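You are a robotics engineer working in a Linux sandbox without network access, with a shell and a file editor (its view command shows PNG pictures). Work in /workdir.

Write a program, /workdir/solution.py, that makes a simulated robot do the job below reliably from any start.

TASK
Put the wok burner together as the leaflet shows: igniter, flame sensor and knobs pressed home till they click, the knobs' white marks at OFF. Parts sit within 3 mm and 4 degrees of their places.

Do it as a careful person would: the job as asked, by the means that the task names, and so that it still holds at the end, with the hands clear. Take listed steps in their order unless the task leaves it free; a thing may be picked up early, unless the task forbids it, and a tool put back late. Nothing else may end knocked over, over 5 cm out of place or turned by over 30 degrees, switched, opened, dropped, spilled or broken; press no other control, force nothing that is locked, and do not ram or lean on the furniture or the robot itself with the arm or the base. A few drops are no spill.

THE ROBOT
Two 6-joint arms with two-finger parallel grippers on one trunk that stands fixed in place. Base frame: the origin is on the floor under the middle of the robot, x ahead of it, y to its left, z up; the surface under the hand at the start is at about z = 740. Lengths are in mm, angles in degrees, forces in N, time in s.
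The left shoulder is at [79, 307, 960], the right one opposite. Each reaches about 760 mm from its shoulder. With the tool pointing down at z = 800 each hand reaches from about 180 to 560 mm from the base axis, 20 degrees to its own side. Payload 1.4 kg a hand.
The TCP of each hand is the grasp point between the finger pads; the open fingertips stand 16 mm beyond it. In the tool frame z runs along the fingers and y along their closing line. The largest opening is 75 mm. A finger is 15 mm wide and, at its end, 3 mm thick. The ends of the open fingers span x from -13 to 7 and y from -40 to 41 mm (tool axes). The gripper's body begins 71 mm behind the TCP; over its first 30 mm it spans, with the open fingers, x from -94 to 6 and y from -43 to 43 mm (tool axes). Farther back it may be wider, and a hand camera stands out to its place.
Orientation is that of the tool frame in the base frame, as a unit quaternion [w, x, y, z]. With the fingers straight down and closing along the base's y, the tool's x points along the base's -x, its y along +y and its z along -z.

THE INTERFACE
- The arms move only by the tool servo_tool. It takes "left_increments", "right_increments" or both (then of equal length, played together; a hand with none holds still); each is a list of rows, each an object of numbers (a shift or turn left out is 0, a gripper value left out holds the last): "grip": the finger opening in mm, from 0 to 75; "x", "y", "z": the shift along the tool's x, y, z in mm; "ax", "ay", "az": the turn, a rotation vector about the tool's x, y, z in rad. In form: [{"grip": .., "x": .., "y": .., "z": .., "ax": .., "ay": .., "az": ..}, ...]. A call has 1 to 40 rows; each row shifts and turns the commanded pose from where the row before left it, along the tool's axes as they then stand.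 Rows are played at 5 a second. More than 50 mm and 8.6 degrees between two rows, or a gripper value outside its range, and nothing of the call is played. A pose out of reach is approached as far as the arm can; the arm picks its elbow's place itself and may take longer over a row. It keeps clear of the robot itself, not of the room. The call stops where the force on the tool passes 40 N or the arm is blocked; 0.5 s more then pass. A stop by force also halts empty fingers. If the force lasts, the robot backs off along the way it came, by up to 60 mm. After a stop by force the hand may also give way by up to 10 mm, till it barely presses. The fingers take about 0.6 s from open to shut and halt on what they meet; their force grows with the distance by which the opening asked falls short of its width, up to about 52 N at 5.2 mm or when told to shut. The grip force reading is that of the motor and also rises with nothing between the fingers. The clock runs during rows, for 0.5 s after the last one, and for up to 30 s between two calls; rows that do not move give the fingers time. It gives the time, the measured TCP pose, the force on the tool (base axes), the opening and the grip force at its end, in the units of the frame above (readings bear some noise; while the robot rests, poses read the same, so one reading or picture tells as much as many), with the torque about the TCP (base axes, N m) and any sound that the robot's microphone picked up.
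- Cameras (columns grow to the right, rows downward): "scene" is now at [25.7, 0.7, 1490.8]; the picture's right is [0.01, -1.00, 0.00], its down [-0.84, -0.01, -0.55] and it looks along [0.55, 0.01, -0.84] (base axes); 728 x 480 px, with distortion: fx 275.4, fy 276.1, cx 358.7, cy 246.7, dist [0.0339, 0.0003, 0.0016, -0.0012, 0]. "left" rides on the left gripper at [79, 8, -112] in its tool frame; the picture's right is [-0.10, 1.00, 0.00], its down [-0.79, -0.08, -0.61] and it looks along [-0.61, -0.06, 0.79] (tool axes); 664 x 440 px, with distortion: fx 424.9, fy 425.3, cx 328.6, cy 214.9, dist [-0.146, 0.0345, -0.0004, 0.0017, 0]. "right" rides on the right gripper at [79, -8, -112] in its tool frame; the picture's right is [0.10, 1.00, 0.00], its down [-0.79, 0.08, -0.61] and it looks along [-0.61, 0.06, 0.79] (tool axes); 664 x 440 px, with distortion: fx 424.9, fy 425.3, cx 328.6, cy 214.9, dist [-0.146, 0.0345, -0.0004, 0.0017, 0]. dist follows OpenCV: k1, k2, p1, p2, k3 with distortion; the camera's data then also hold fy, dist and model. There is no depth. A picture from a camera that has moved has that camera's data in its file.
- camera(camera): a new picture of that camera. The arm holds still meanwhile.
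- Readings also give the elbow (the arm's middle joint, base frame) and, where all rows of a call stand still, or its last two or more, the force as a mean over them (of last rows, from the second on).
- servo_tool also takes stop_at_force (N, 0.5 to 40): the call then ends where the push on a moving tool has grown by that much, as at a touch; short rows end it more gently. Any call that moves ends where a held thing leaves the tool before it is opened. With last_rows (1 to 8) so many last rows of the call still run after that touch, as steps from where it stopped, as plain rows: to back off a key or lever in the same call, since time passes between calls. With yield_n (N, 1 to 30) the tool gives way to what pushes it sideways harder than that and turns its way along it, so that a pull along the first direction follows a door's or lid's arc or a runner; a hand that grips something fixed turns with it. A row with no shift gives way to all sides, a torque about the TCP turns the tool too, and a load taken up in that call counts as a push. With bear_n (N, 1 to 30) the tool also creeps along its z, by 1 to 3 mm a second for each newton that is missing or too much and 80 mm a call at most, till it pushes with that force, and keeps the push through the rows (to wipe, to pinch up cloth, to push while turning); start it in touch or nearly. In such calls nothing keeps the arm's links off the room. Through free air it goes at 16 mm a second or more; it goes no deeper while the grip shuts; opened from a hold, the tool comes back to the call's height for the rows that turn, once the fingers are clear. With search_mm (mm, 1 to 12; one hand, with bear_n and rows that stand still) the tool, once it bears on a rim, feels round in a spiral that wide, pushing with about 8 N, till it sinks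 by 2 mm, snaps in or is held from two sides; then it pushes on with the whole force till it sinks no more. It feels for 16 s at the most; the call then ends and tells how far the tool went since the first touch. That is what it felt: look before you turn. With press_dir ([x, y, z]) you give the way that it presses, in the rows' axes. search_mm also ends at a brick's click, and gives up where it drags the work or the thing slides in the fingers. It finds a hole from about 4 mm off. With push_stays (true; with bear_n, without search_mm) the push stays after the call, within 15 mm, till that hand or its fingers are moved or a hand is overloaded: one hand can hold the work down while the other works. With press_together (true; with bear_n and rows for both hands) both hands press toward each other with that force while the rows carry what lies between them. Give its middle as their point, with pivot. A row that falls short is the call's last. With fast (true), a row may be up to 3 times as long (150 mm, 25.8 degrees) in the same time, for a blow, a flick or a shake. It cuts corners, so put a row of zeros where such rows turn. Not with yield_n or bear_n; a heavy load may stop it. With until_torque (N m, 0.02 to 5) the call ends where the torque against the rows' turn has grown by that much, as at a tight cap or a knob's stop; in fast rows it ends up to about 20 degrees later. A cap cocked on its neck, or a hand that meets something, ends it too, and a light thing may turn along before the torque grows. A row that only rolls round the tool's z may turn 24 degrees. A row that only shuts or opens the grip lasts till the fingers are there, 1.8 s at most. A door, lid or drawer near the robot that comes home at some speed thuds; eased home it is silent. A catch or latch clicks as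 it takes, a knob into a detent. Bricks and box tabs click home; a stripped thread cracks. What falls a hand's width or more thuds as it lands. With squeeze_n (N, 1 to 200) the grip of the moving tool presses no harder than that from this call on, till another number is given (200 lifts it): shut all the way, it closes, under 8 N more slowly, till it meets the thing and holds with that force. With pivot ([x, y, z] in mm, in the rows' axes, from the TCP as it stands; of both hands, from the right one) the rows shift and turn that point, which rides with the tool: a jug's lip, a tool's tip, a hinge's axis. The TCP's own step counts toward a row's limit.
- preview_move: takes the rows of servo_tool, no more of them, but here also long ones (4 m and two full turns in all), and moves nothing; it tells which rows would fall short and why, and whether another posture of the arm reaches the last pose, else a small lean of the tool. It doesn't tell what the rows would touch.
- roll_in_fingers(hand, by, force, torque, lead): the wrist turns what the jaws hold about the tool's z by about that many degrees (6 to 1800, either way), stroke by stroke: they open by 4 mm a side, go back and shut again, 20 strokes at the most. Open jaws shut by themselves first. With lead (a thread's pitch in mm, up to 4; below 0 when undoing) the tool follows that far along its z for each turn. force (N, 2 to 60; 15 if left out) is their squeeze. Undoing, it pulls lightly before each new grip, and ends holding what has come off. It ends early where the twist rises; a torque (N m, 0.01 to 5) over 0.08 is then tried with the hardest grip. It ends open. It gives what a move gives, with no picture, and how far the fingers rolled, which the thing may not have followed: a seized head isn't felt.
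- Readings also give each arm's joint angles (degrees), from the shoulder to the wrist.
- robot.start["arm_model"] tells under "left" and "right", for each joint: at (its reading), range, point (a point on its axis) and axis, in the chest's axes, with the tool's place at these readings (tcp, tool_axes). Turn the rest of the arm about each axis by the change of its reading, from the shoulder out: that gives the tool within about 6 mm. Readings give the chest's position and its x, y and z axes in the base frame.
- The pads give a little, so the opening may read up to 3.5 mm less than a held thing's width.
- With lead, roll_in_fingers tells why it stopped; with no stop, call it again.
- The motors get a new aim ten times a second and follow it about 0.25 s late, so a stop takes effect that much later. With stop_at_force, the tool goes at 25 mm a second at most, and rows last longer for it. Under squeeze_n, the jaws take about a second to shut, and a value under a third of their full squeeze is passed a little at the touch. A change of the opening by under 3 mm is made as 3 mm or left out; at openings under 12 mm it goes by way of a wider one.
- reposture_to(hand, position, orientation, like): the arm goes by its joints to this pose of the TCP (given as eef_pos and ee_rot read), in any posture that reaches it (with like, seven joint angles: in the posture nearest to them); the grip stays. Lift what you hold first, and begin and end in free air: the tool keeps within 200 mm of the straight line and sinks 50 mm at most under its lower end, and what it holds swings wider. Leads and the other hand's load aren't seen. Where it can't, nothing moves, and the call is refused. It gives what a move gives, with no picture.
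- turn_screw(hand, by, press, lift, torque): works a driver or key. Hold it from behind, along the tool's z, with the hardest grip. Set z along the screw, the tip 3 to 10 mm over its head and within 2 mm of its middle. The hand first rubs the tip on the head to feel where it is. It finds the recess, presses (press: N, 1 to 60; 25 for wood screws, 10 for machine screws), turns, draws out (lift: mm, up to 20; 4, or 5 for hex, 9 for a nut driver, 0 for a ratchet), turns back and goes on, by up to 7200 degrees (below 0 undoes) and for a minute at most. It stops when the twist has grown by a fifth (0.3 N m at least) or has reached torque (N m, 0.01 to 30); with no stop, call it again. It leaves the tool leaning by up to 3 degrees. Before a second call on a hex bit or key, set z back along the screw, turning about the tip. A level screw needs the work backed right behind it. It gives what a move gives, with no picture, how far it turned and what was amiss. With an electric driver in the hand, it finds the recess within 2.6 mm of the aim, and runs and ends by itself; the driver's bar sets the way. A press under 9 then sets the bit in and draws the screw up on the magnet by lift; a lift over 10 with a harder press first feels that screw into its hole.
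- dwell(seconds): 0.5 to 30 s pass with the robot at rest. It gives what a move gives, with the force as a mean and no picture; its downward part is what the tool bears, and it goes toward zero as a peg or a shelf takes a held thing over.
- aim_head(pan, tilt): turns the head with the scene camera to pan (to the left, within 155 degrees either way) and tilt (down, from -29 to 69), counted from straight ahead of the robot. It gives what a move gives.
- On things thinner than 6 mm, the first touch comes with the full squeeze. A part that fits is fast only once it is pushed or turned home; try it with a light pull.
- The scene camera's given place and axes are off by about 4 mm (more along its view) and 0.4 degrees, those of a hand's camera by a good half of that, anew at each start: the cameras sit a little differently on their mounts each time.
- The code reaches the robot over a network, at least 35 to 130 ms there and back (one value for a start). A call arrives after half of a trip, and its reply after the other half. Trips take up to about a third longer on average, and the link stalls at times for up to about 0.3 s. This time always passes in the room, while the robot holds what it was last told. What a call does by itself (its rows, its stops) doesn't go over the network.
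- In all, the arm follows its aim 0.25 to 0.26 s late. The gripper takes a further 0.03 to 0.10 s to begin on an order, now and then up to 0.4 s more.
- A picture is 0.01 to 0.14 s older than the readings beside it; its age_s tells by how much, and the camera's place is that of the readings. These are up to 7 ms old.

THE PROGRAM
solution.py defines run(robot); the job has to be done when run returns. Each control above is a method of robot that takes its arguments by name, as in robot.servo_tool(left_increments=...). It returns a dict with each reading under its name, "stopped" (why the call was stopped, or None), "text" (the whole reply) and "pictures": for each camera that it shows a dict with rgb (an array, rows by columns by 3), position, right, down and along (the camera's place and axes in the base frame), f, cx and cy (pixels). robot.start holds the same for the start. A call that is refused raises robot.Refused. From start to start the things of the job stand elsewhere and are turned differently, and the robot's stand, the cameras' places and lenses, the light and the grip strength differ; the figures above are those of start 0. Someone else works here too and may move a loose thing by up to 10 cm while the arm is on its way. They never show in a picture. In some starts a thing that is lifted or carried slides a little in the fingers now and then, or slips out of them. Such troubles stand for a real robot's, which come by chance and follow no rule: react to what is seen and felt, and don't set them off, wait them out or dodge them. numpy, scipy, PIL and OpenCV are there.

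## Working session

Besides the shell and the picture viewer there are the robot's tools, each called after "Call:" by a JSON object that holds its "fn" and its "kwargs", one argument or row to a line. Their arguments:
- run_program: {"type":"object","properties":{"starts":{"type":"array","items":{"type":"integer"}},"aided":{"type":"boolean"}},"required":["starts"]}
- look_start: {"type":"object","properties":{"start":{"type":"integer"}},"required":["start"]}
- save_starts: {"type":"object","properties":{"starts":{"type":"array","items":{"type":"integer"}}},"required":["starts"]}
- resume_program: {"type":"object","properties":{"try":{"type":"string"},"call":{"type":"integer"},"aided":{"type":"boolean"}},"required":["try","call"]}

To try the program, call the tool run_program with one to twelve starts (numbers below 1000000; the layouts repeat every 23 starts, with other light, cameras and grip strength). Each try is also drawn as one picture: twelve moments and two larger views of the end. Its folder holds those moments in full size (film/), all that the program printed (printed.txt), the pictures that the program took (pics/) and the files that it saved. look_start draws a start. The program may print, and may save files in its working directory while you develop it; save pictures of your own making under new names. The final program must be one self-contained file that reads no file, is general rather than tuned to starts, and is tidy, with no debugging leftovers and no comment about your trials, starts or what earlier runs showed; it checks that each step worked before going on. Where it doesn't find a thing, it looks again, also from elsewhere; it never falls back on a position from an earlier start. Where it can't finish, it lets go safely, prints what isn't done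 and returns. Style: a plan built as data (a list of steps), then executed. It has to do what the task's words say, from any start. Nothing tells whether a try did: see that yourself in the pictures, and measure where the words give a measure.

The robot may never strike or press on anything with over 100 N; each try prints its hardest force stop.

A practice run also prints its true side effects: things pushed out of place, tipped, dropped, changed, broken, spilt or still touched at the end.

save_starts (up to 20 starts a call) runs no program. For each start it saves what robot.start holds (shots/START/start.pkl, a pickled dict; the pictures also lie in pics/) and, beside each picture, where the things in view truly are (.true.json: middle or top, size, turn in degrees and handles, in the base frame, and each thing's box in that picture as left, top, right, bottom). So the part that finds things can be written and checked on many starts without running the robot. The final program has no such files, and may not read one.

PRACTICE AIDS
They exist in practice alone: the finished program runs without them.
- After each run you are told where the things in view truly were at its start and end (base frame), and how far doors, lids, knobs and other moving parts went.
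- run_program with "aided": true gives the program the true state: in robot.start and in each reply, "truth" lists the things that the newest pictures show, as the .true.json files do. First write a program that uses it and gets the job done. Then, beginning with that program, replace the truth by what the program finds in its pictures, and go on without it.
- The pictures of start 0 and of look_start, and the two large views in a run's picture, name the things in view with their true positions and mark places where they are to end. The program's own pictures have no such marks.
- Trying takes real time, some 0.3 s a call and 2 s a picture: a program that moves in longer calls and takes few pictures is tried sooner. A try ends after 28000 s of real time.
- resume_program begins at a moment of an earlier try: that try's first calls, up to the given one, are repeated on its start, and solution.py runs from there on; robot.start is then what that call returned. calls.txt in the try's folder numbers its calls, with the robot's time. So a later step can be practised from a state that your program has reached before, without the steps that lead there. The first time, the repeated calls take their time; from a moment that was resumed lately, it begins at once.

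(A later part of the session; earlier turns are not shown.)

```bash
cd /workdir
python ev.py 21 | cut -c1-125
```

```text
021_start46 657
   632 burner body now [485.0, -47.0, 828.0] yaw -121.0 tilt 0 jump 29
   632 outer crown now [485.0, -47.0, 834.0] yaw -131.0 tilt 0 jump 27
   632 outer cap ring now [484.0, -46.0, 842.0] yaw -149.0 tilt 0 jump 27
   632 inner crown now [485.0, -47.0, 840.0] yaw -136.0 tilt 0 jump 28
   632 inner cap now [485.0, -47.0, 854.0] yaw -135.0 tilt 0 jump 29
   632 pan support now [546.0, 7.0, 843.0] yaw 42.0 tilt 0 jump 30
   632 pan support now [541.0, -109.0, 843.0] yaw -48.0 tilt 0 jump 28
   632 igniter pin now [489.0, 24.0, 831.0] yaw -61.0 tilt 0 jump 30
   632 flame sensor now [482.0, -120.0, 831.0] yaw -51.0 tilt 0 jump 28
   632 gas knob now [348.0, 13.0, 829.0] yaw -95.0 tilt 0 jump 30
   633 burner body now [514.0, -48.0, 828.0] yaw -122.0 tilt 0 jump 29
   633 outer crown now [514.0, -47.0, 834.0] yaw -132.0 tilt 0 jump 29
   633 outer cap ring now [513.0, -46.0, 842.0] yaw -150.0 tilt 0 jump 29
   633 inner crown now [514.0, -47.0, 840.0] yaw -137.0 tilt 0 jump 29
   633 inner cap now [514.0, -47.0, 854.0] yaw -137.0 tilt 0 jump 29
   633 pan support now [577.0, 6.0, 843.0] yaw 41.0 tilt 0 jump 31
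   633 pan support now [569.0, -111.0, 843.0] yaw -49.0 tilt 0 jump 28
   633 igniter pin now [520.0, 23.0, 831.0] yaw -62.0 tilt 0 jump 31
   633 flame sensor now [510.0, -120.0, 831.0] yaw -52.0 tilt 0 jump 28
   633 gas knob now [379.0, 16.0, 829.0] yaw -96.0 tilt 0 jump 31
   634 burner body now [541.0, -50.0, 828.0] yaw -124.0 tilt 0 jump 27
   634 outer crown now [540.0, -49.0, 834.0] yaw -134.0 tilt 0 jump 26
   634 outer cap ring now [539.0, -48.0, 842.0] yaw -152.0 tilt 0 jump 26
   634 inner crown now [540.0, -49.0, 840.0] yaw -138.0 tilt 0 jump 26
   634 inner cap now [541.0, -49.0, 854.0] yaw -138.0 tilt 0 jump 27
   634 pan support now [604.0, 2.0, 843.0] yaw 40.0 tilt 0 jump 27
   634 pan support now [593.0, -114.0, 843.0] yaw -50.0 tilt 0 jump 24
   634 igniter pin now [548.0, 21.0, 831.0] yaw -64.0 tilt 0 jump 28
   634 flame sensor now [534.0, -122.0, 831.0] yaw -54.0 tilt 0 jump 24
   634 gas knob now [407.0, 18.0, 829.0] yaw -98.0 tilt 0 jump 28
   635 burner body now [558.0, -50.0, 828.0] yaw -124.0 tilt 0 jump 17
   635 outer crown now [557.0, -50.0, 834.0] yaw -134.0 tilt 0 jump 17
   635 outer cap ring now [556.0, -49.0, 842.0] yaw -152.0 tilt 0 jump 17
   635 inner crown now [557.0, -50.0, 840.0] yaw -139.0 tilt 0 jump 17
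   635 inner cap now [558.0, -50.0, 854.0] yaw -139.0 tilt 0 jump 17
   635 pan support now [622.0, 1.0, 843.0] yaw 39.0 tilt 0 jump 18
   635 pan support now [610.0, -115.0, 843.0] yaw -50.0 tilt 0 jump 17
   635 igniter pin now [566.0, 21.0, 831.0] yaw -64.0 tilt 0 jump 18
   635 flame sensor now [551.0, -123.0, 831.0] yaw -54.0 tilt 0 jump 17
   635 gas knob now [425.0, 18.0, 829.0] yaw -98.0 tilt 0 jump 18
   636 burner body now [576.0, -51.0, 828.0] yaw -125.0 tilt 0 jump 18
   636 outer crown now [575.0, -51.0, 834.0] yaw -135.0 tilt 0 jump 18
   636 outer cap ring now [574.0, -50.0, 842.0] yaw -153.0 tilt 0 jump 18
   636 inner crown now [575.0, -51.0, 840.0] yaw -139.0 tilt 0 jump 18
   636 inner cap now [575.0, -51.0, 854.0] yaw -139.0 tilt 0 jump 17
   636 pan support now [640.0, -1.0, 843.0] yaw 38.0 tilt 0 jump 18
   636 pan support now [627.0, -117.0, 843.0] yaw -51.0 tilt 0 jump 17
   636 igniter pin now [585.0, 20.0, 831.0] yaw -65.0 tilt 0 jump 19
   636 flame sensor now [568.0, -123.0, 831.0] yaw -55.0 tilt 0 jump 17
   636 gas knob now [444.0, 19.0, 829.0] yaw -99.0 tilt 0 jump 19
   637 burner body now [599.0, -52.0, 828.0] yaw -126.0 tilt 0 jump 23
   637 outer crown now [598.0, -52.0, 834.0] yaw -136.0 tilt 0 jump 23
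   637 outer cap ring now [597.0, -51.0, 842.0] yaw -154.0 tilt 0 jump 23
   637 inner crown now [598.0, -52.0, 840.0] yaw -140.0 tilt 0 jump 23
   637 inner cap now [598.0, -51.0, 854.0] yaw -140.0 tilt 0 jump 23
   637 pan support now [664.0, -3.0, 843.0] yaw 37.0 tilt 0 jump 24
   637 pan support now [649.0, -119.0, 843.0] yaw -52.0 tilt 0 jump 22
   637 igniter pin now [609.0, 18.0, 831.0] yaw -66.0 tilt 0 jump 24
   637 flame sensor now [590.0, -124.0, 831.0] yaw -56.0 tilt 0 jump 22
   637 gas knob now [468.0, 20.0, 829.0] yaw -100.0 tilt 0 jump 24
   638 burner body now [620.0, -53.0, 828.0] yaw -127.0 tilt 0 jump 21
   638 outer crown now [620.0, -53.0, 834.0] yaw -137.0 tilt 0 jump 22
   638 outer cap ring now [619.0, -52.0, 842.0] yaw -155.0 tilt 0 jump 22
   638 inner crown now [619.0, -53.0, 840.0] yaw -141.0 tilt 0 jump 21
   638 inner cap now [619.0, -53.0, 854.0] yaw -141.0 tilt 0 jump 21
   638 pan support now [686.0, -5.0, 843.0] yaw 37.0 tilt 0 jump 22
   638 pan support now [669.0, -120.0, 843.0] yaw -52.0 tilt 0 jump 20
   638 igniter pin now [631.0, 17.0, 831.0] yaw -67.0 tilt 0 jump 22
   638 flame sensor now [610.0, -125.0, 831.0] yaw -57.0 tilt 0 jump 20
   638 gas knob now [490.0, 21.0, 829.0] yaw -100.0 tilt 0 jump 22
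   639 burner body now [634.0, -54.0, 828.0] yaw -127.0 tilt 0 jump 14
   639 outer crown now [634.0, -53.0, 834.0] yaw -138.0 tilt 0 jump 14
   639 outer cap ring now [633.0, -52.0, 842.0] yaw -155.0 tilt 0 jump 14
   639 inner crown now [634.0, -53.0, 840.0] yaw -142.0 tilt 0 jump 15
   639 inner cap now [633.0, -53.0, 854.0] yaw -142.0 tilt 0 jump 14
   639 pan support now [701.0, -6.0, 843.0] yaw 36.0 tilt 0 jump 15
   639 pan support now [683.0, -121.0, 843.0] yaw -53.0 tilt 0 jump 14
   639 igniter pin now [646.0, 17.0, 831.0] yaw -67.0 tilt 0 jump 15
   639 flame sensor now [623.0, -125.0, 831.0] yaw -57.0 tilt 0 jump 13
   639 gas knob now [506.0, 22.0, 829.0] yaw -101.0 tilt 0 jump 16
021_start48 673
   647 burner body now [478.0, 6.0, 828.0] yaw -106.0 tilt 0 jump 16
   647 outer crown now [477.0, 6.0, 834.0] yaw -66.0 tilt 0 jump 15
   647 outer cap ring now [478.0, 7.0, 842.0] yaw -137.0 tilt 0 jump 16
   647 inner crown now [478.0, 6.0, 840.0] yaw -150.0 tilt 0 jump 16
   647 inner cap now [478.0, 6.0, 854.0] yaw -135.0 tilt 0 jump 15
   647 pan support now [537.0, 64.0, 843.0] yaw 45.0 tilt 0 jump 17
   647 pan support now [536.0, -53.0, 843.0] yaw -46.0 tilt 0 jump 16
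   647 igniter pin now [478.0, 78.0, 831.0] yaw -77.0 tilt 0 jump 17
   647 flame sensor now [477.0, -66.0, 831.0] yaw -107.0 tilt 0 jump 15
   647 gas knob now [338.0, 62.0, 829.0] yaw -90.0 tilt 0 jump 17
   647 gas knob now [337.0, -48.0, 829.0] yaw -92.0 tilt 0 jump 15
   648 burner body now [499.0, 5.0, 828.0] yaw -107.0 tilt 0 jump 21
   648 outer crown now [499.0, 5.0, 834.0] yaw -67.0 tilt 0 jump 22
   648 outer cap ring now [499.0, 5.0, 842.0] yaw -138.0 tilt 0 jump 21
   648 inner crown now [499.0, 5.0, 840.0] yaw -151.0 tilt 0 jump 21
   648 inner cap now [500.0, 4.0, 854.0] yaw -136.0 tilt 0 jump 22
   648 pan support now [560.0, 61.0, 843.0] yaw 44.0 tilt 0 jump 23
   648 pan support now [556.0, -56.0, 843.0] yaw -47.0 tilt 0 jump 20
   648 igniter pin now [501.0, 76.0, 831.0] yaw -79.0 tilt 0 jump 23
   648 flame sensor now [498.0, -68.0, 831.0] yaw -108.0 tilt 0 jump 21
   648 gas knob now [361.0, 63.0, 829.0] yaw -91.0 tilt 0 jump 23
   648 gas knob now [358.0, -47.0, 829.0] yaw -93.0 tilt 0 jump 21
   649 burner body now [513.0, 4.0, 828.0] yaw -107.0 tilt 0 jump 14
   649 outer crown now [512.0, 4.0, 834.0] yaw -67.0 tilt 0 jump 13
   649 outer cap ring now [513.0, 4.0, 842.0] yaw -138.0 tilt 0 jump 14
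   649 inner crown now [513.0, 4.0, 840.0] yaw -151.0 tilt 0 jump 14
   649 inner cap now [513.0, 3.0, 854.0] yaw -136.0 tilt 0 jump 13
   649 pan support now [573.0, 60.0, 843.0] yaw 43.0 tilt 0 jump 13
   649 pan support now [569.0, -57.0, 843.0] yaw -47.0 tilt 0 jump 13
   649 igniter pin now [515.0, 75.0, 831.0] yaw -79.0 tilt 0 jump 14
   649 flame sensor now [510.0, -69.0, 831.0] yaw -108.0 tilt 0 jump 12
   649 gas knob now [375.0, 63.0, 829.0] yaw -92.0 tilt 0 jump 14
   649 gas knob now [371.0, -47.0, 829.0] yaw -93.0 tilt 0 jump 13
   650 burner body now [531.0, 3.0, 828.0] yaw -108.0 tilt 0 jump 18
   650 outer crown now [531.0, 2.0, 834.0] yaw -68.0 tilt 0 jump 19
   650 outer cap ring now [531.0, 3.0, 842.0] yaw -140.0 tilt 0 jump 18
   650 inner crown now [531.0, 2.0, 840.0] yaw -153.0 tilt 0 jump 18
   650 inner cap now [532.0, 2.0, 854.0] yaw -138.0 tilt 0 jump 19
   650 pan support now [593.0, 57.0, 843.0] yaw 42.0 tilt 0 jump 20
   650 pan support now [587.0, -60.0, 843.0] yaw -48.0 tilt 0 jump 18
   650 igniter pin now [535.0, 74.0, 831.0] yaw -80.0 tilt 0 jump 20
   650 flame sensor now [528.0, -70.0, 831.0] yaw -109.0 tilt 0 jump 18
   650 gas knob now [395.0, 64.0, 829.0] yaw -93.0 tilt 0 jump 20
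   650 gas knob now [389.0, -45.0, 829.0] yaw -94.0 tilt 0 jump 18
   651 burner body now [550.0, 1.0, 828.0] yaw -109.0 tilt 0 jump 19
   651 outer crown now [549.0, 1.0, 834.0] yaw -69.0 tilt 0 jump 18
   651 outer cap ring now [550.0, 1.0, 842.0] yaw -140.0 tilt 0 jump 19
   651 inner crown now [550.0, 1.0, 840.0] yaw -153.0 tilt 0 jump 19
   651 inner cap now [550.0, 0.0, 854.0] yaw -138.0 tilt 0 jump 18
   651 pan support now [612.0, 55.0, 843.0] yaw 42.0 tilt 0 jump 19
   651 pan support now [605.0, -62.0, 843.0] yaw -48.0 tilt 0 jump 18
   651 igniter pin now [554.0, 72.0, 831.0] yaw -80.0 tilt 0 jump 19
   651 flame sensor now [546.0, -72.0, 831.0] yaw -110.0 tilt 0 jump 18
   651 gas knob now [414.0, 64.0, 829.0] yaw -93.0 tilt 0 jump 19
   651 gas knob now [407.0, -46.0, 829.0] yaw -95.0 tilt 0 jump 18
   652 burner body now [572.0, -1.0, 828.0] yaw -110.0 tilt 0 jump 22
   652 outer crown now [572.0, -2.0, 834.0] yaw -70.0 tilt 0 jump 23
   652 outer cap ring now [572.0, -1.0, 842.0] yaw -141.0 tilt 0 jump 22
   652 inner crown now [572.0, -2.0, 840.0] yaw -154.0 tilt 0 jump 22
   652 inner cap now [573.0, -2.0, 854.0] yaw -139.0 tilt 0 jump 23
   652 pan support now [635.0, 52.0, 843.0] yaw 41.0 tilt 0 jump 23
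   652 pan support now [626.0, -65.0, 843.0] yaw -49.0 tilt 0 jump 21
   652 igniter pin now [578.0, 70.0, 831.0] yaw -81.0 tilt 0 jump 24
   652 flame sensor now [567.0, -74.0, 831.0] yaw -111.0 tilt 0 jump 21
   652 gas knob now [437.0, 63.0, 829.0] yaw -94.0 tilt 0 jump 23
   652 gas knob now [429.0, -46.0, 829.0] yaw -96.0 tilt 0 jump 22
   653 burner body now [593.0, -3.0, 828.0] yaw -110.0 tilt 0 jump 21
   653 outer crown now [593.0, -3.0, 834.0] yaw -71.0 tilt 0 jump 21
   653 outer cap ring now [593.0, -3.0, 842.0] yaw -142.0 tilt 0 jump 21
   653 inner crown now [593.0, -3.0, 840.0] yaw -155.0 tilt 0 jump 21
   653 inner cap now [593.0, -4.0, 854.0] yaw -140.0 tilt 0 jump 20
   653 pan support now [657.0, 49.0, 843.0] yaw 40.0 tilt 0 jump 22
   653 pan support now [647.0, -68.0, 843.0] yaw -50.0 tilt 0 jump 21
   653 igniter pin now [600.0, 68.0, 831.0] yaw -82.0 tilt 0 jump 22
   653 flame sensor now [587.0, -75.0, 831.0] yaw -111.0 tilt 0 jump 20
   653 gas knob now [459.0, 64.0, 829.0] yaw -95.0 tilt 0 jump 22
   653 gas knob now [449.0, -46.0, 829.0] yaw -96.0 tilt 0 jump 20
   654 burner body now [615.0, -5.0, 828.0] yaw -112.0 tilt 0 jump 22
   654 outer crown now [615.0, -5.0, 834.0] yaw -72.0 tilt 0 jump 22
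   654 outer cap ring now [615.0, -5.0, 842.0] yaw -143.0 tilt 0 jump 22
   654 inner crown now [615.0, -6.0, 840.0] yaw -156.0 tilt 0 jump 22
   654 inner cap now [615.0, -6.0, 854.0] yaw -141.0 tilt 0 jump 22
   654 pan support now [681.0, 46.0, 843.0] yaw 39.0 tilt 0 jump 24
   654 pan support now [667.0, -71.0, 843.0] yaw -50.0 tilt 0 jump 20
   654 igniter pin now [624.0, 66.0, 831.0] yaw -84.0 tilt 0 jump 24
   654 flame sensor now [608.0, -77.0, 831.0] yaw -113.0 tilt 0 jump 21
   654 gas knob now [483.0, 65.0, 829.0] yaw -96.0 tilt 0 jump 24
   654 gas knob now [471.0, -44.0, 829.0] yaw -98.0 tilt 0 jump 22
   655 burner body now [638.0, -8.0, 828.0] yaw -113.0 tilt 0 jump 23
   655 outer crown now [638.0, -8.0, 834.0] yaw -73.0 tilt 0 jump 23
   655 outer cap ring now [638.0, -8.0, 842.0] yaw -144.0 tilt 0 jump 23
   655 inner crown now [638.0, -8.0, 840.0] yaw -157.0 tilt 0 jump 23
   655 inner cap now [638.0, -8.0, 854.0] yaw -142.0 tilt 0 jump 23
   655 pan support now [705.0, 41.0, 843.0] yaw 38.0 tilt 0 jump 25
   655 pan support now [689.0, -75.0, 843.0] yaw -51.0 tilt 0 jump 22
   655 igniter pin now [649.0, 63.0, 831.0] yaw -85.0 tilt 0 jump 25
   655 flame sensor now [629.0, -80.0, 831.0] yaw -114.0 tilt 0 jump 21
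   655 gas knob now [508.0, 65.0, 829.0] yaw -97.0 tilt 0 jump 25
   655 gas knob now [493.0, -44.0, 829.0] yaw -99.0 tilt 0 jump 22
021_start50 899
   304 left opening 40.6 -> 0.0 None
   304 stopped in row 7 (left hand): the held thing left the tool; the commanded pose is now the measured one
   304 inner cap now [362.0, 471.0, 755.0] yaw 140.0 tilt 168 jump 43
   492 pan support now [532.0, -292.0, 767.0] yaw -94.0 tilt 64 jump 28
   873 burner body now [462.0, 18.0, 828.0] yaw -106.0 tilt 0 jump 25
   873 outer crown now [462.0, 18.0, 834.0] yaw -88.0 tilt 0 jump 26
   873 outer cap ring now [461.0, 18.0, 842.0] yaw -150.0 tilt 0 jump 26
   873 inner crown now [462.0, 19.0, 840.0] yaw -136.0 tilt 0 jump 26
   873 inner cap now [462.0, 19.0, 861.0] yaw 77.0 tilt 180 jump 16
   873 pan support now [521.0, 75.0, 843.0] yaw 44.0 tilt 0 jump 21
   873 pan support now [519.0, -42.0, 843.0] yaw -46.0 tilt 0 jump 27
   873 igniter pin now [533.0, 16.0, 831.0] yaw -91.0 tilt 0 jump 25
   873 flame sensor now [389.0, 19.0, 831.0] yaw -59.0 tilt 0 jump 25
   874 burner body now [487.0, 22.0, 828.0] yaw -106.0 tilt 0 jump 25
   874 outer crown now [487.0, 22.0, 834.0] yaw -88.0 tilt 0 jump 25
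   874 outer cap ring now [486.0, 21.0, 842.0] yaw -149.0 tilt 0 jump 25
   874 inner crown now [487.0, 22.0, 840.0] yaw -136.0 tilt 0 jump 25
   874 inner cap now [487.0, 22.0, 861.0] yaw 77.0 tilt 180 jump 25
   874 pan support now [546.0, 79.0, 843.0] yaw 44.0 tilt 0 jump 25
   874 pan support now [544.0, -38.0, 843.0] yaw -46.0 tilt 0 jump 25
   874 igniter pin now [559.0, 20.0, 831.0] yaw -91.0 tilt 0 jump 26
   874 flame sensor now [415.0, 22.0, 831.0] yaw -59.0 tilt 0 jump 26
   875 burner body now [508.0, 24.0, 828.0] yaw -106.0 tilt 0 jump 21
   875 outer crown now [508.0, 24.0, 834.0] yaw -88.0 tilt 0 jump 21
   875 outer cap ring now [507.0, 23.0, 842.0] yaw -149.0 tilt 0 jump 21
   875 inner crown now [508.0, 24.0, 840.0] yaw -136.0 tilt 0 jump 21
   875 inner cap now [508.0, 24.0, 861.0] yaw 77.0 tilt 180 jump 21
   875 pan support now [567.0, 81.0, 843.0] yaw 44.0 tilt 0 jump 21
   875 pan support now [566.0, -36.0, 843.0] yaw -46.0 tilt 0 jump 22
   875 igniter pin now [580.0, 22.0, 831.0] yaw -91.0 tilt 0 jump 21
   875 flame sensor now [436.0, 24.0, 831.0] yaw -59.0 tilt 0 jump 21
   876 burner body now [531.0, 25.0, 828.0] yaw -106.0 tilt 0 jump 23
   876 outer crown now [531.0, 25.0, 834.0] yaw -88.0 tilt 0 jump 23
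   876 outer cap ring now [530.0, 25.0, 842.0] yaw -149.0 tilt 0 jump 23
   876 inner crown now [530.0, 26.0, 840.0] yaw -136.0 tilt 0 jump 22
   876 inner cap now [531.0, 26.0, 861.0] yaw 77.0 tilt 180 jump 23
< truncated lines 220-458 >
...8.0, 831.0] yaw -60.0 tilt 0 jump 21
   837 burner body now [509.0, 43.0, 828.0] yaw -141.0 tilt 0 jump 16
   837 outer crown now [509.0, 43.0, 834.0] yaw -92.0 tilt 0 jump 17
   837 outer cap ring now [508.0, 44.0, 842.0] yaw -136.0 tilt 0 jump 16
   837 inner crown now [509.0, 44.0, 840.0] yaw -155.0 tilt 0 jump 17
   837 inner cap now [508.0, 44.0, 854.0] yaw -156.0 tilt 0 jump 16
   837 pan support now [566.0, -18.0, 843.0] yaw -47.0 tilt 0 jump 16
   837 pan support now [571.0, 99.0, 843.0] yaw 43.0 tilt 0 jump 16
   837 igniter pin now [513.0, 115.0, 831.0] yaw -75.0 tilt 0 jump 16
   837 flame sensor now [507.0, -29.0, 831.0] yaw -60.0 tilt 0 jump 16
   838 burner body now [527.0, 43.0, 828.0] yaw -142.0 tilt 0 jump 18
   838 outer crown now [526.0, 44.0, 834.0] yaw -93.0 tilt 0 jump 17
   838 outer cap ring now [526.0, 44.0, 842.0] yaw -137.0 tilt 0 jump 18
   838 inner crown now [527.0, 44.0, 840.0] yaw -156.0 tilt 0 jump 18
   838 inner cap now [526.0, 44.0, 854.0] yaw -156.0 tilt 0 jump 18
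   838 pan support now [584.0, -18.0, 843.0] yaw -47.0 tilt 0 jump 18
   838 pan support now [590.0, 98.0, 843.0] yaw 43.0 tilt 0 jump 19
   838 igniter pin now [532.0, 115.0, 831.0] yaw -75.0 tilt 0 jump 19
   838 flame sensor now [525.0, -29.0, 831.0] yaw -60.0 tilt 0 jump 18
   839 burner body now [550.0, 43.0, 828.0] yaw -141.0 tilt 0 jump 23
   839 outer crown now [549.0, 43.0, 834.0] yaw -92.0 tilt 0 jump 23
   839 outer cap ring now [548.0, 44.0, 842.0] yaw -136.0 tilt 0 jump 22
   839 inner crown now [549.0, 43.0, 840.0] yaw -155.0 tilt 0 jump 22
   839 inner cap now [548.0, 43.0, 854.0] yaw -155.0 tilt 0 jump 22
   839 pan support now [607.0, -18.0, 843.0] yaw -46.0 tilt 0 jump 23
   839 pan support now [612.0, 99.0, 843.0] yaw 43.0 tilt 0 jump 22
   839 igniter pin now [554.0, 115.0, 831.0] yaw -75.0 tilt 0 jump 22
   839 flame sensor now [548.0, -29.0, 831.0] yaw -60.0 tilt 0 jump 23
   840 burner body now [570.0, 43.0, 828.0] yaw -141.0 tilt 0 jump 20
   840 outer crown now [569.0, 43.0, 834.0] yaw -92.0 tilt 0 jump 20
   840 outer cap ring now [568.0, 44.0, 842.0] yaw -136.0 tilt 0 jump 20
   840 inner crown now [569.0, 43.0, 840.0] yaw -155.0 tilt 0 jump 20
   840 inner cap now [568.0, 43.0, 854.0] yaw -155.0 tilt 0 jump 20
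   840 pan support now [627.0, -18.0, 843.0] yaw -46.0 tilt 0 jump 20
   840 pan support now [631.0, 99.0, 843.0] yaw 43.0 tilt 0 jump 19
   840 igniter pin now [573.0, 115.0, 831.0] yaw -74.0 tilt 0 jump 19
   840 flame sensor now [568.0, -29.0, 831.0] yaw -59.0 tilt 0 jump 20
   841 burner body now [596.0, 44.0, 828.0] yaw -141.0 tilt 0 jump 26
   841 outer crown now [595.0, 44.0, 834.0] yaw -92.0 tilt 0 jump 26
   841 outer cap ring now [594.0, 44.0, 842.0] yaw -136.0 tilt 0 jump 26
   841 inner crown now [595.0, 44.0, 840.0] yaw -155.0 tilt 0 jump 26
   841 inner cap now [594.0, 44.0, 854.0] yaw -155.0 tilt 0 jump 26
   841 pan support now [653.0, -17.0, 843.0] yaw -46.0 tilt 0 jump 26
   841 pan support now [657.0, 100.0, 843.0] yaw 43.0 tilt 0 jump 26
   841 igniter pin now [599.0, 116.0, 831.0] yaw -74.0 tilt 0 jump 26
   841 flame sensor now [594.0, -28.0, 831.0] yaw -59.0 tilt 0 jump 26
   842 burner body now [617.0, 45.0, 828.0] yaw -140.0 tilt 0 jump 21
   842 outer crown now [616.0, 45.0, 834.0] yaw -92.0 tilt 0 jump 21
   842 outer cap ring now [615.0, 45.0, 842.0] yaw -136.0 tilt 0 jump 21
   842 inner crown now [616.0, 45.0, 840.0] yaw -154.0 tilt 0 jump 21
   842 inner cap now [615.0, 45.0, 854.0] yaw -155.0 tilt 0 jump 21
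   842 pan support now [675.0, -16.0, 843.0] yaw -45.0 tilt 0 jump 22
   842 pan support now [678.0, 101.0, 843.0] yaw 43.0 tilt 0 jump 21
   842 igniter pin now [620.0, 116.0, 831.0] yaw -74.0 tilt 0 jump 21
   842 flame sensor now [616.0, -27.0, 831.0] yaw -59.0 tilt 0 jump 22
   843 burner body now [640.0, 45.0, 828.0] yaw -140.0 tilt 0 jump 23
   843 outer crown now [639.0, 45.0, 834.0] yaw -91.0 tilt 0 jump 23
   843 outer cap ring now [638.0, 46.0, 842.0] yaw -135.0 tilt 0 jump 23
   843 inner crown now [639.0, 45.0, 840.0] yaw -154.0 tilt 0 jump 23
   843 inner cap now [638.0, 45.0, 854.0] yaw -154.0 tilt 0 jump 23
   843 pan support now [698.0, -15.0, 843.0] yaw -45.0 tilt 0 jump 23
   843 pan support now [700.0, 102.0, 843.0] yaw 44.0 tilt 0 jump 22
   843 igniter pin now [642.0, 117.0, 831.0] yaw -74.0 tilt 0 jump 22
   843 flame sensor now [639.0, -27.0, 831.0] yaw -59.0 tilt 0 jump 23
   844 burner body now [663.0, 46.0, 828.0] yaw -140.0 tilt 0 jump 23
   844 outer crown now [662.0, 46.0, 834.0] yaw -91.0 tilt 0 jump 23
   844 outer cap ring now [661.0, 47.0, 842.0] yaw -135.0 tilt 0 jump 23
   844 inner crown now [662.0, 47.0, 840.0] yaw -154.0 tilt 0 jump 23
   844 inner cap now [661.0, 46.0, 854.0] yaw -154.0 tilt 0 jump 23
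   844 pan support now [721.0, -14.0, 843.0] yaw -45.0 tilt 0 jump 23
   844 pan support now [723.0, 104.0, 843.0] yaw 44.0 tilt 0 jump 23
   844 igniter pin now [665.0, 118.0, 831.0] yaw -73.0 tilt 0 jump 23
   844 flame sensor now [662.0, -26.0, 831.0] yaw -58.0 tilt 0 jump 23
021_start66 808
   700 gas knob now [487.0, -92.0, 767.0] yaw -29.0 tilt 29 jump 142
   701 gas knob now [493.0, -83.0, 759.0] yaw -32.0 tilt 0 jump 13
   783 burner body now [485.0, 145.0, 828.0] yaw -120.0 tilt 0 jump 28
   783 outer crown now [484.0, 145.0, 834.0] yaw -115.0 tilt 0 jump 28
   783 outer cap ring now [484.0, 145.0, 842.0] yaw -133.0 tilt 0 jump 27
   783 inner crown now [485.0, 145.0, 840.0] yaw -150.0 tilt 0 jump 28
   783 inner cap now [484.0, 146.0, 854.0] yaw -136.0 tilt 0 jump 28
   783 pan support now [544.0, 204.0, 843.0] yaw 44.0 tilt 0 jump 29
   783 pan support now [544.0, 86.0, 843.0] yaw -45.0 tilt 0 jump 28
   783 igniter pin now [486.0, 217.0, 831.0] yaw -45.0 tilt 0 jump 29
   783 flame sensor now [485.0, 73.0, 831.0] yaw -60.0 tilt 0 jump 27
   783 gas knob now [346.0, 201.0, 829.0] yaw -88.0 tilt 0 jump 29
   783 gas knob now [345.0, 91.0, 829.0] yaw -91.0 tilt 0 jump 27
   784 burner body now [512.0, 144.0, 828.0] yaw -121.0 tilt 0 jump 27
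   784 outer crown now [512.0, 144.0, 834.0] yaw -116.0 tilt 0 jump 28
   784 outer cap ring now [511.0, 144.0, 842.0] yaw -133.0 tilt 0 jump 27
   784 inner crown now [512.0, 144.0, 840.0] yaw -151.0 tilt 0 jump 27
   784 inner cap now [512.0, 145.0, 854.0] yaw -136.0 tilt 0 jump 28
   784 pan support now [573.0, 202.0, 843.0] yaw 44.0 tilt 0 jump 29
   784 pan support now [570.0, 84.0, 843.0] yaw -46.0 tilt 0 jump 26
   784 igniter pin now [515.0, 216.0, 831.0] yaw -46.0 tilt 0 jump 29
   784 flame sensor now [512.0, 72.0, 831.0] yaw -61.0 tilt 0 jump 27
   784 gas knob now [374.0, 202.0, 829.0] yaw -89.0 tilt 0 jump 28
   784 gas knob now [372.0, 92.0, 829.0] yaw -91.0 tilt 0 jump 27
   785 burner body now [534.0, 143.0, 828.0] yaw -122.0 tilt 0 jump 22
   785 outer crown now [533.0, 143.0, 834.0] yaw -117.0 tilt 0 jump 21
   785 outer cap ring now [532.0, 143.0, 842.0] yaw -134.0 tilt 0 jump 21
   785 inner crown now [533.0, 143.0, 840.0] yaw -152.0 tilt 0 jump 21
   785 inner cap now [533.0, 144.0, 854.0] yaw -137.0 tilt 0 jump 21
   785 pan support now [595.0, 200.0, 843.0] yaw 43.0 tilt 0 jump 22
   785 pan support now [591.0, 83.0, 843.0] yaw -46.0 tilt 0 jump 21
   785 igniter pin now [537.0, 215.0, 831.0] yaw -47.0 tilt 0 jump 22
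   785 flame sensor now [532.0, 71.0, 831.0] yaw -62.0 tilt 0 jump 20
   785 gas knob now [397.0, 204.0, 829.0] yaw -90.0 tilt 0 jump 23
   785 gas knob now [392.0, 94.0, 829.0] yaw -92.0 tilt 0 jump 20
   786 burner body now [560.0, 142.0, 828.0] yaw -123.0 tilt 0 jump 26
   786 outer crown now [559.0, 142.0, 834.0] yaw -117.0 tilt 0 jump 26
   786 outer cap ring now [558.0, 142.0, 842.0] yaw -135.0 tilt 0 jump 26
   786 inner crown now [559.0, 142.0, 840.0] yaw -153.0 tilt 0 jump 26
   786 inner cap now [559.0, 143.0, 854.0] yaw -138.0 tilt 0 jump 26
   786 pan support now [621.0, 199.0, 843.0] yaw 42.0 tilt 0 jump 26
   786 pan support now [616.0, 81.0, 843.0] yaw -47.0 tilt 0 jump 25
   786 igniter pin now [564.0, 215.0, 831.0] yaw -48.0 tilt 0 jump 27
   786 flame sensor now [557.0, 71.0, 831.0] yaw -63.0 tilt 0 jump 25
   786 gas knob now [423.0, 204.0, 829.0] yaw -91.0 tilt 0 jump 26
   786 gas knob now [418.0, 95.0, 829.0] yaw -93.0 tilt 0 jump 26
   787 burner body now [580.0, 142.0, 828.0] yaw -123.0 tilt 0 jump 20
   787 outer crown now [579.0, 142.0, 834.0] yaw -118.0 tilt 0 jump 20
   787 outer cap ring now [578.0, 142.0, 842.0] yaw -136.0 tilt 0 jump 20
   787 inner crown now [579.0, 142.0, 840.0] yaw -153.0 tilt 0 jump 20
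   787 inner cap now [579.0, 143.0, 854.0] yaw -139.0 tilt 0 jump 20
   787 pan support now [642.0, 198.0, 843.0] yaw 42.0 tilt 0 jump 21
   787 pan support now [636.0, 80.0, 843.0] yaw -47.0 tilt 0 jump 20
   787 igniter pin now [585.0, 214.0, 831.0] yaw -48.0 tilt 0 jump 21
   787 flame sensor now [576.0, 71.0, 831.0] yaw -63.0 tilt 0 jump 19
   787 gas knob now [444.0, 206.0, 829.0] yaw -91.0 tilt 0 jump 21
   787 gas knob now [438.0, 96.0, 829.0] yaw -94.0 tilt 0 jump 20
   788 burner body now [602.0, 142.0, 828.0] yaw -124.0 tilt 0 jump 22
   788 outer crown now [601.0, 142.0, 834.0] yaw -119.0 tilt 0 jump 22
   788 outer cap ring now [600.0, 142.0, 842.0] yaw -136.0 tilt 0 jump 22
   788 inner crown now [601.0, 142.0, 840.0] yaw -154.0 tilt 0 jump 22
   788 inner cap now [601.0, 143.0, 854.0] yaw -139.0 tilt 0 jump 22
   788 pan support now [665.0, 197.0, 843.0] yaw 41.0 tilt 0 jump 23
   788 pan support now [656.0, 80.0, 843.0] yaw -48.0 tilt 0 jump 20
   788 igniter pin now [608.0, 214.0, 831.0] yaw -49.0 tilt 0 jump 23
   788 flame sensor now [597.0, 71.0, 831.0] yaw -64.0 tilt 0 jump 21
   788 gas knob now [467.0, 207.0, 829.0] yaw -92.0 tilt 0 jump 23
   788 gas knob now [459.0, 98.0, 829.0] yaw -94.0 tilt 0 jump 21
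   789 burner body now [624.0, 142.0, 828.0] yaw -124.0 tilt 0 jump 22
   789 outer crown now [624.0, 143.0, 834.0] yaw -119.0 tilt 0 jump 23
   789 outer cap ring now [622.0, 142.0, 842.0] yaw -136.0 tilt 0 jump 22
   789 inner crown now [624.0, 143.0, 840.0] yaw -154.0 tilt 0 jump 23
   789 inner cap now [623.0, 143.0, 854.0] yaw -140.0 tilt 0 jump 22
   789 pan support now [688.0, 197.0, 843.0] yaw 41.0 tilt 0 jump 23
   789 pan support now [679.0, 80.0, 843.0] yaw -48.0 tilt 0 jump 23
   789 igniter pin now [631.0, 215.0, 831.0] yaw -49.0 tilt 0 jump 23
   789 flame sensor now [620.0, 71.0, 831.0] yaw -64.0 tilt 0 jump 23
   789 gas knob now [490.0, 208.0, 829.0] yaw -92.0 tilt 0 jump 23
   789 gas knob now [481.0, 99.0, 829.0] yaw -94.0 tilt 0 jump 22
   790 burner body now [633.0, 143.0, 828.0] yaw -125.0 tilt 0 jump 9
   790 outer crown now [632.0, 143.0, 834.0] yaw -119.0 tilt 0 jump 8
   790 outer cap ring now [631.0, 143.0, 842.0] yaw -137.0 tilt 0 jump 9
   790 inner crown now [632.0, 143.0, 840.0] yaw -154.0 tilt 0 jump 8
   790 inner cap now [632.0, 143.0, 854.0] yaw -140.0 tilt 0 jump 9
   790 pan support now [697.0, 197.0, 843.0] yaw 40.0 tilt 0 jump 9
   790 pan support now [687.0, 79.0, 843.0] yaw -48.0 tilt 0 jump 8
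   790 igniter pin now [640.0, 215.0, 831.0] yaw -50.0 tilt 0 jump 9
   790 flame sensor now [628.0, 71.0, 831.0] yaw -65.0 tilt 0 jump 8
   790 gas knob now [499.0, 209.0, 829.0] yaw -93.0 tilt 0 jump 9
   790 gas knob now [490.0, 100.0, 829.0] yaw -95.0 tilt 0 jump 9
021_start68 323
   295 igniter pin now [371.0, 84.0, 831.0] yaw -75.0 tilt 0 jump 6
   296 burner body now [462.0, 83.0, 828.0] yaw -134.0 tilt 0 jump 20
   296 outer crown now [461.0, 83.0, 834.0] yaw -116.0 tilt 0 jump 19
   296 outer cap ring now [461.0, 84.0, 842.0] yaw -148.0 tilt 0 jump 19
   296 inner crown now [461.0, 83.0, 840.0] yaw -102.0 tilt 0 jump 20
   296 igniter pin now [391.0, 83.0, 831.0] yaw -75.0 tilt 0 jump 20
   297 burner body now [482.0, 84.0, 828.0] yaw -134.0 tilt 0 jump 20
   297 outer crown now [481.0, 83.0, 834.0] yaw -116.0 tilt 0 jump 20
   297 outer cap ring now [480.0, 84.0, 842.0] yaw -148.0 tilt 0 jump 19
   297 inner crown now [482.0, 84.0, 840.0] yaw -102.0 tilt 0 jump 21
   297 igniter pin now [411.0, 83.0, 831.0] yaw -75.0 tilt 0 jump 20
   298 burner body now [503.0, 84.0, 828.0] yaw -134.0 tilt 0 jump 21
   298 outer crown now [501.0, 83.0, 834.0] yaw -115.0 tilt 0 jump 20
   298 outer cap ring now [501.0, 84.0, 842.0] yaw -148.0 tilt 0 jump 21
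   298 inner crown now [502.0, 84.0, 840.0] yaw -102.0 tilt 0 jump 20
   298 igniter pin now [432.0, 83.0, 831.0] yaw -74.0 tilt 0 jump 21
   299 burner body now [525.0, 83.0, 828.0] yaw -133.0 tilt 0 jump 22
   299 outer crown now [524.0, 83.0, 834.0] yaw -115.0 tilt 0 jump 23
   299 outer cap ring now [523.0, 83.0, 842.0] yaw -148.0 tilt 0 jump 22
   299 inner crown now [524.0, 83.0, 840.0] yaw -102.0 tilt 0 jump 22
   299 igniter pin now [454.0, 82.0, 831.0] yaw -74.0 tilt 0 jump 22
   300 burner body now [543.0, 82.0, 828.0] yaw -133.0 tilt 0 jump 18
   300 outer crown now [542.0, 82.0, 834.0] yaw -115.0 tilt 0 jump 18
   300 outer cap ring now [541.0, 83.0, 842.0] yaw -148.0 tilt 0 jump 18
   300 inner crown now [542.0, 83.0, 840.0] yaw -101.0 tilt 0 jump 18
   300 igniter pin now [472.0, 81.0, 831.0] yaw -74.0 tilt 0 jump 18
   301 burner body now [563.0, 81.0, 828.0] yaw -133.0 tilt 0 jump 20
   301 outer crown now [562.0, 81.0, 834.0] yaw -115.0 tilt 0 jump 20
   301 outer cap ring now [561.0, 82.0, 842.0] yaw -148.0 tilt 0 jump 20
   301 inner crown now [563.0, 81.0, 840.0] yaw -101.0 tilt 0 jump 21
   301 igniter pin now [493.0, 79.0, 831.0] yaw -73.0 tilt 0 jump 21
   302 burner body now [586.0, 81.0, 828.0] yaw -133.0 tilt 0 jump 23
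   302 outer crown now [585.0, 81.0, 834.0] yaw -114.0 tilt 0 jump 23
   302 outer cap ring now [584.0, 81.0, 842.0] yaw -147.0 tilt 0 jump 23
   302 inner crown now [586.0, 81.0, 840.0] yaw -101.0 tilt 0 jump 23
   302 igniter pin now [516.0, 78.0, 831.0] yaw -73.0 tilt 0 jump 23
   303 burner body now [608.0, 81.0, 828.0] yaw -132.0 tilt 0 jump 22
   303 outer crown now [606.0, 81.0, 834.0] yaw -114.0 tilt 0 jump 21
   303 outer cap ring now [605.0, 81.0, 842.0] yaw -147.0 tilt 0 jump 21
   303 inner crown now [607.0, 81.0, 840.0] yaw -101.0 tilt 0 jump 21
   303 igniter pin now [537.0, 78.0, 831.0] yaw -72.0 tilt 0 jump 21
   304 burner body now [630.0, 81.0, 828.0] yaw -132.0 tilt 0 jump 22
   304 outer crown now [629.0, 81.0, 834.0] yaw -114.0 tilt 0 jump 23
   304 outer cap ring now [628.0, 81.0, 842.0] yaw -147.0 tilt 0 jump 23
   304 inner crown now [629.0, 81.0, 840.0] yaw -100.0 tilt 0 jump 22
   304 igniter pin now [559.0, 77.0, 831.0] yaw -72.0 tilt 0 jump 22
   305 burner body now [644.0, 81.0, 828.0] yaw -132.0 tilt 0 jump 14
   305 outer crown now [643.0, 81.0, 834.0] yaw -114.0 tilt 0 jump 14
   305 outer cap ring now [642.0, 81.0, 842.0] yaw -147.0 tilt 0 jump 14
   305 inner crown now [643.0, 81.0, 840.0] yaw -100.0 tilt 0 jump 14
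   305 igniter pin now [573.0, 77.0, 831.0] yaw -72.0 tilt 0 jump 14
```

```bash
cd /workdir && wc -l src/*.py && ls runs | tail -30
```

```text
   84 src/a_math.py
  179 src/b_solids.py
  110 src/c_models.py
  133 src/d_picture.py
   97 src/e_belief.py
  148 src/f_arm.py
  113 src/g_motion.py
  216 src/h_scene.py
   81 src/i_planner.py
  209 src/j_hands.py
  105 src/k_job.py
   14 src/zz_rec.py
 1489 total
009_start13
010_start13
011_start13
012_start0
012_start2
012_start20
012_start22
012_start4
012_start41
013_start23
013_start27
013_start33
013_start43
013_start45
014_start1
015_start1
016_start1
016_start30
017_start1
018_start1
019_start1
020_start1
021_start46
021_start48
021_start50
021_start51
021_start55
021_start60
021_start66
021_start68
```

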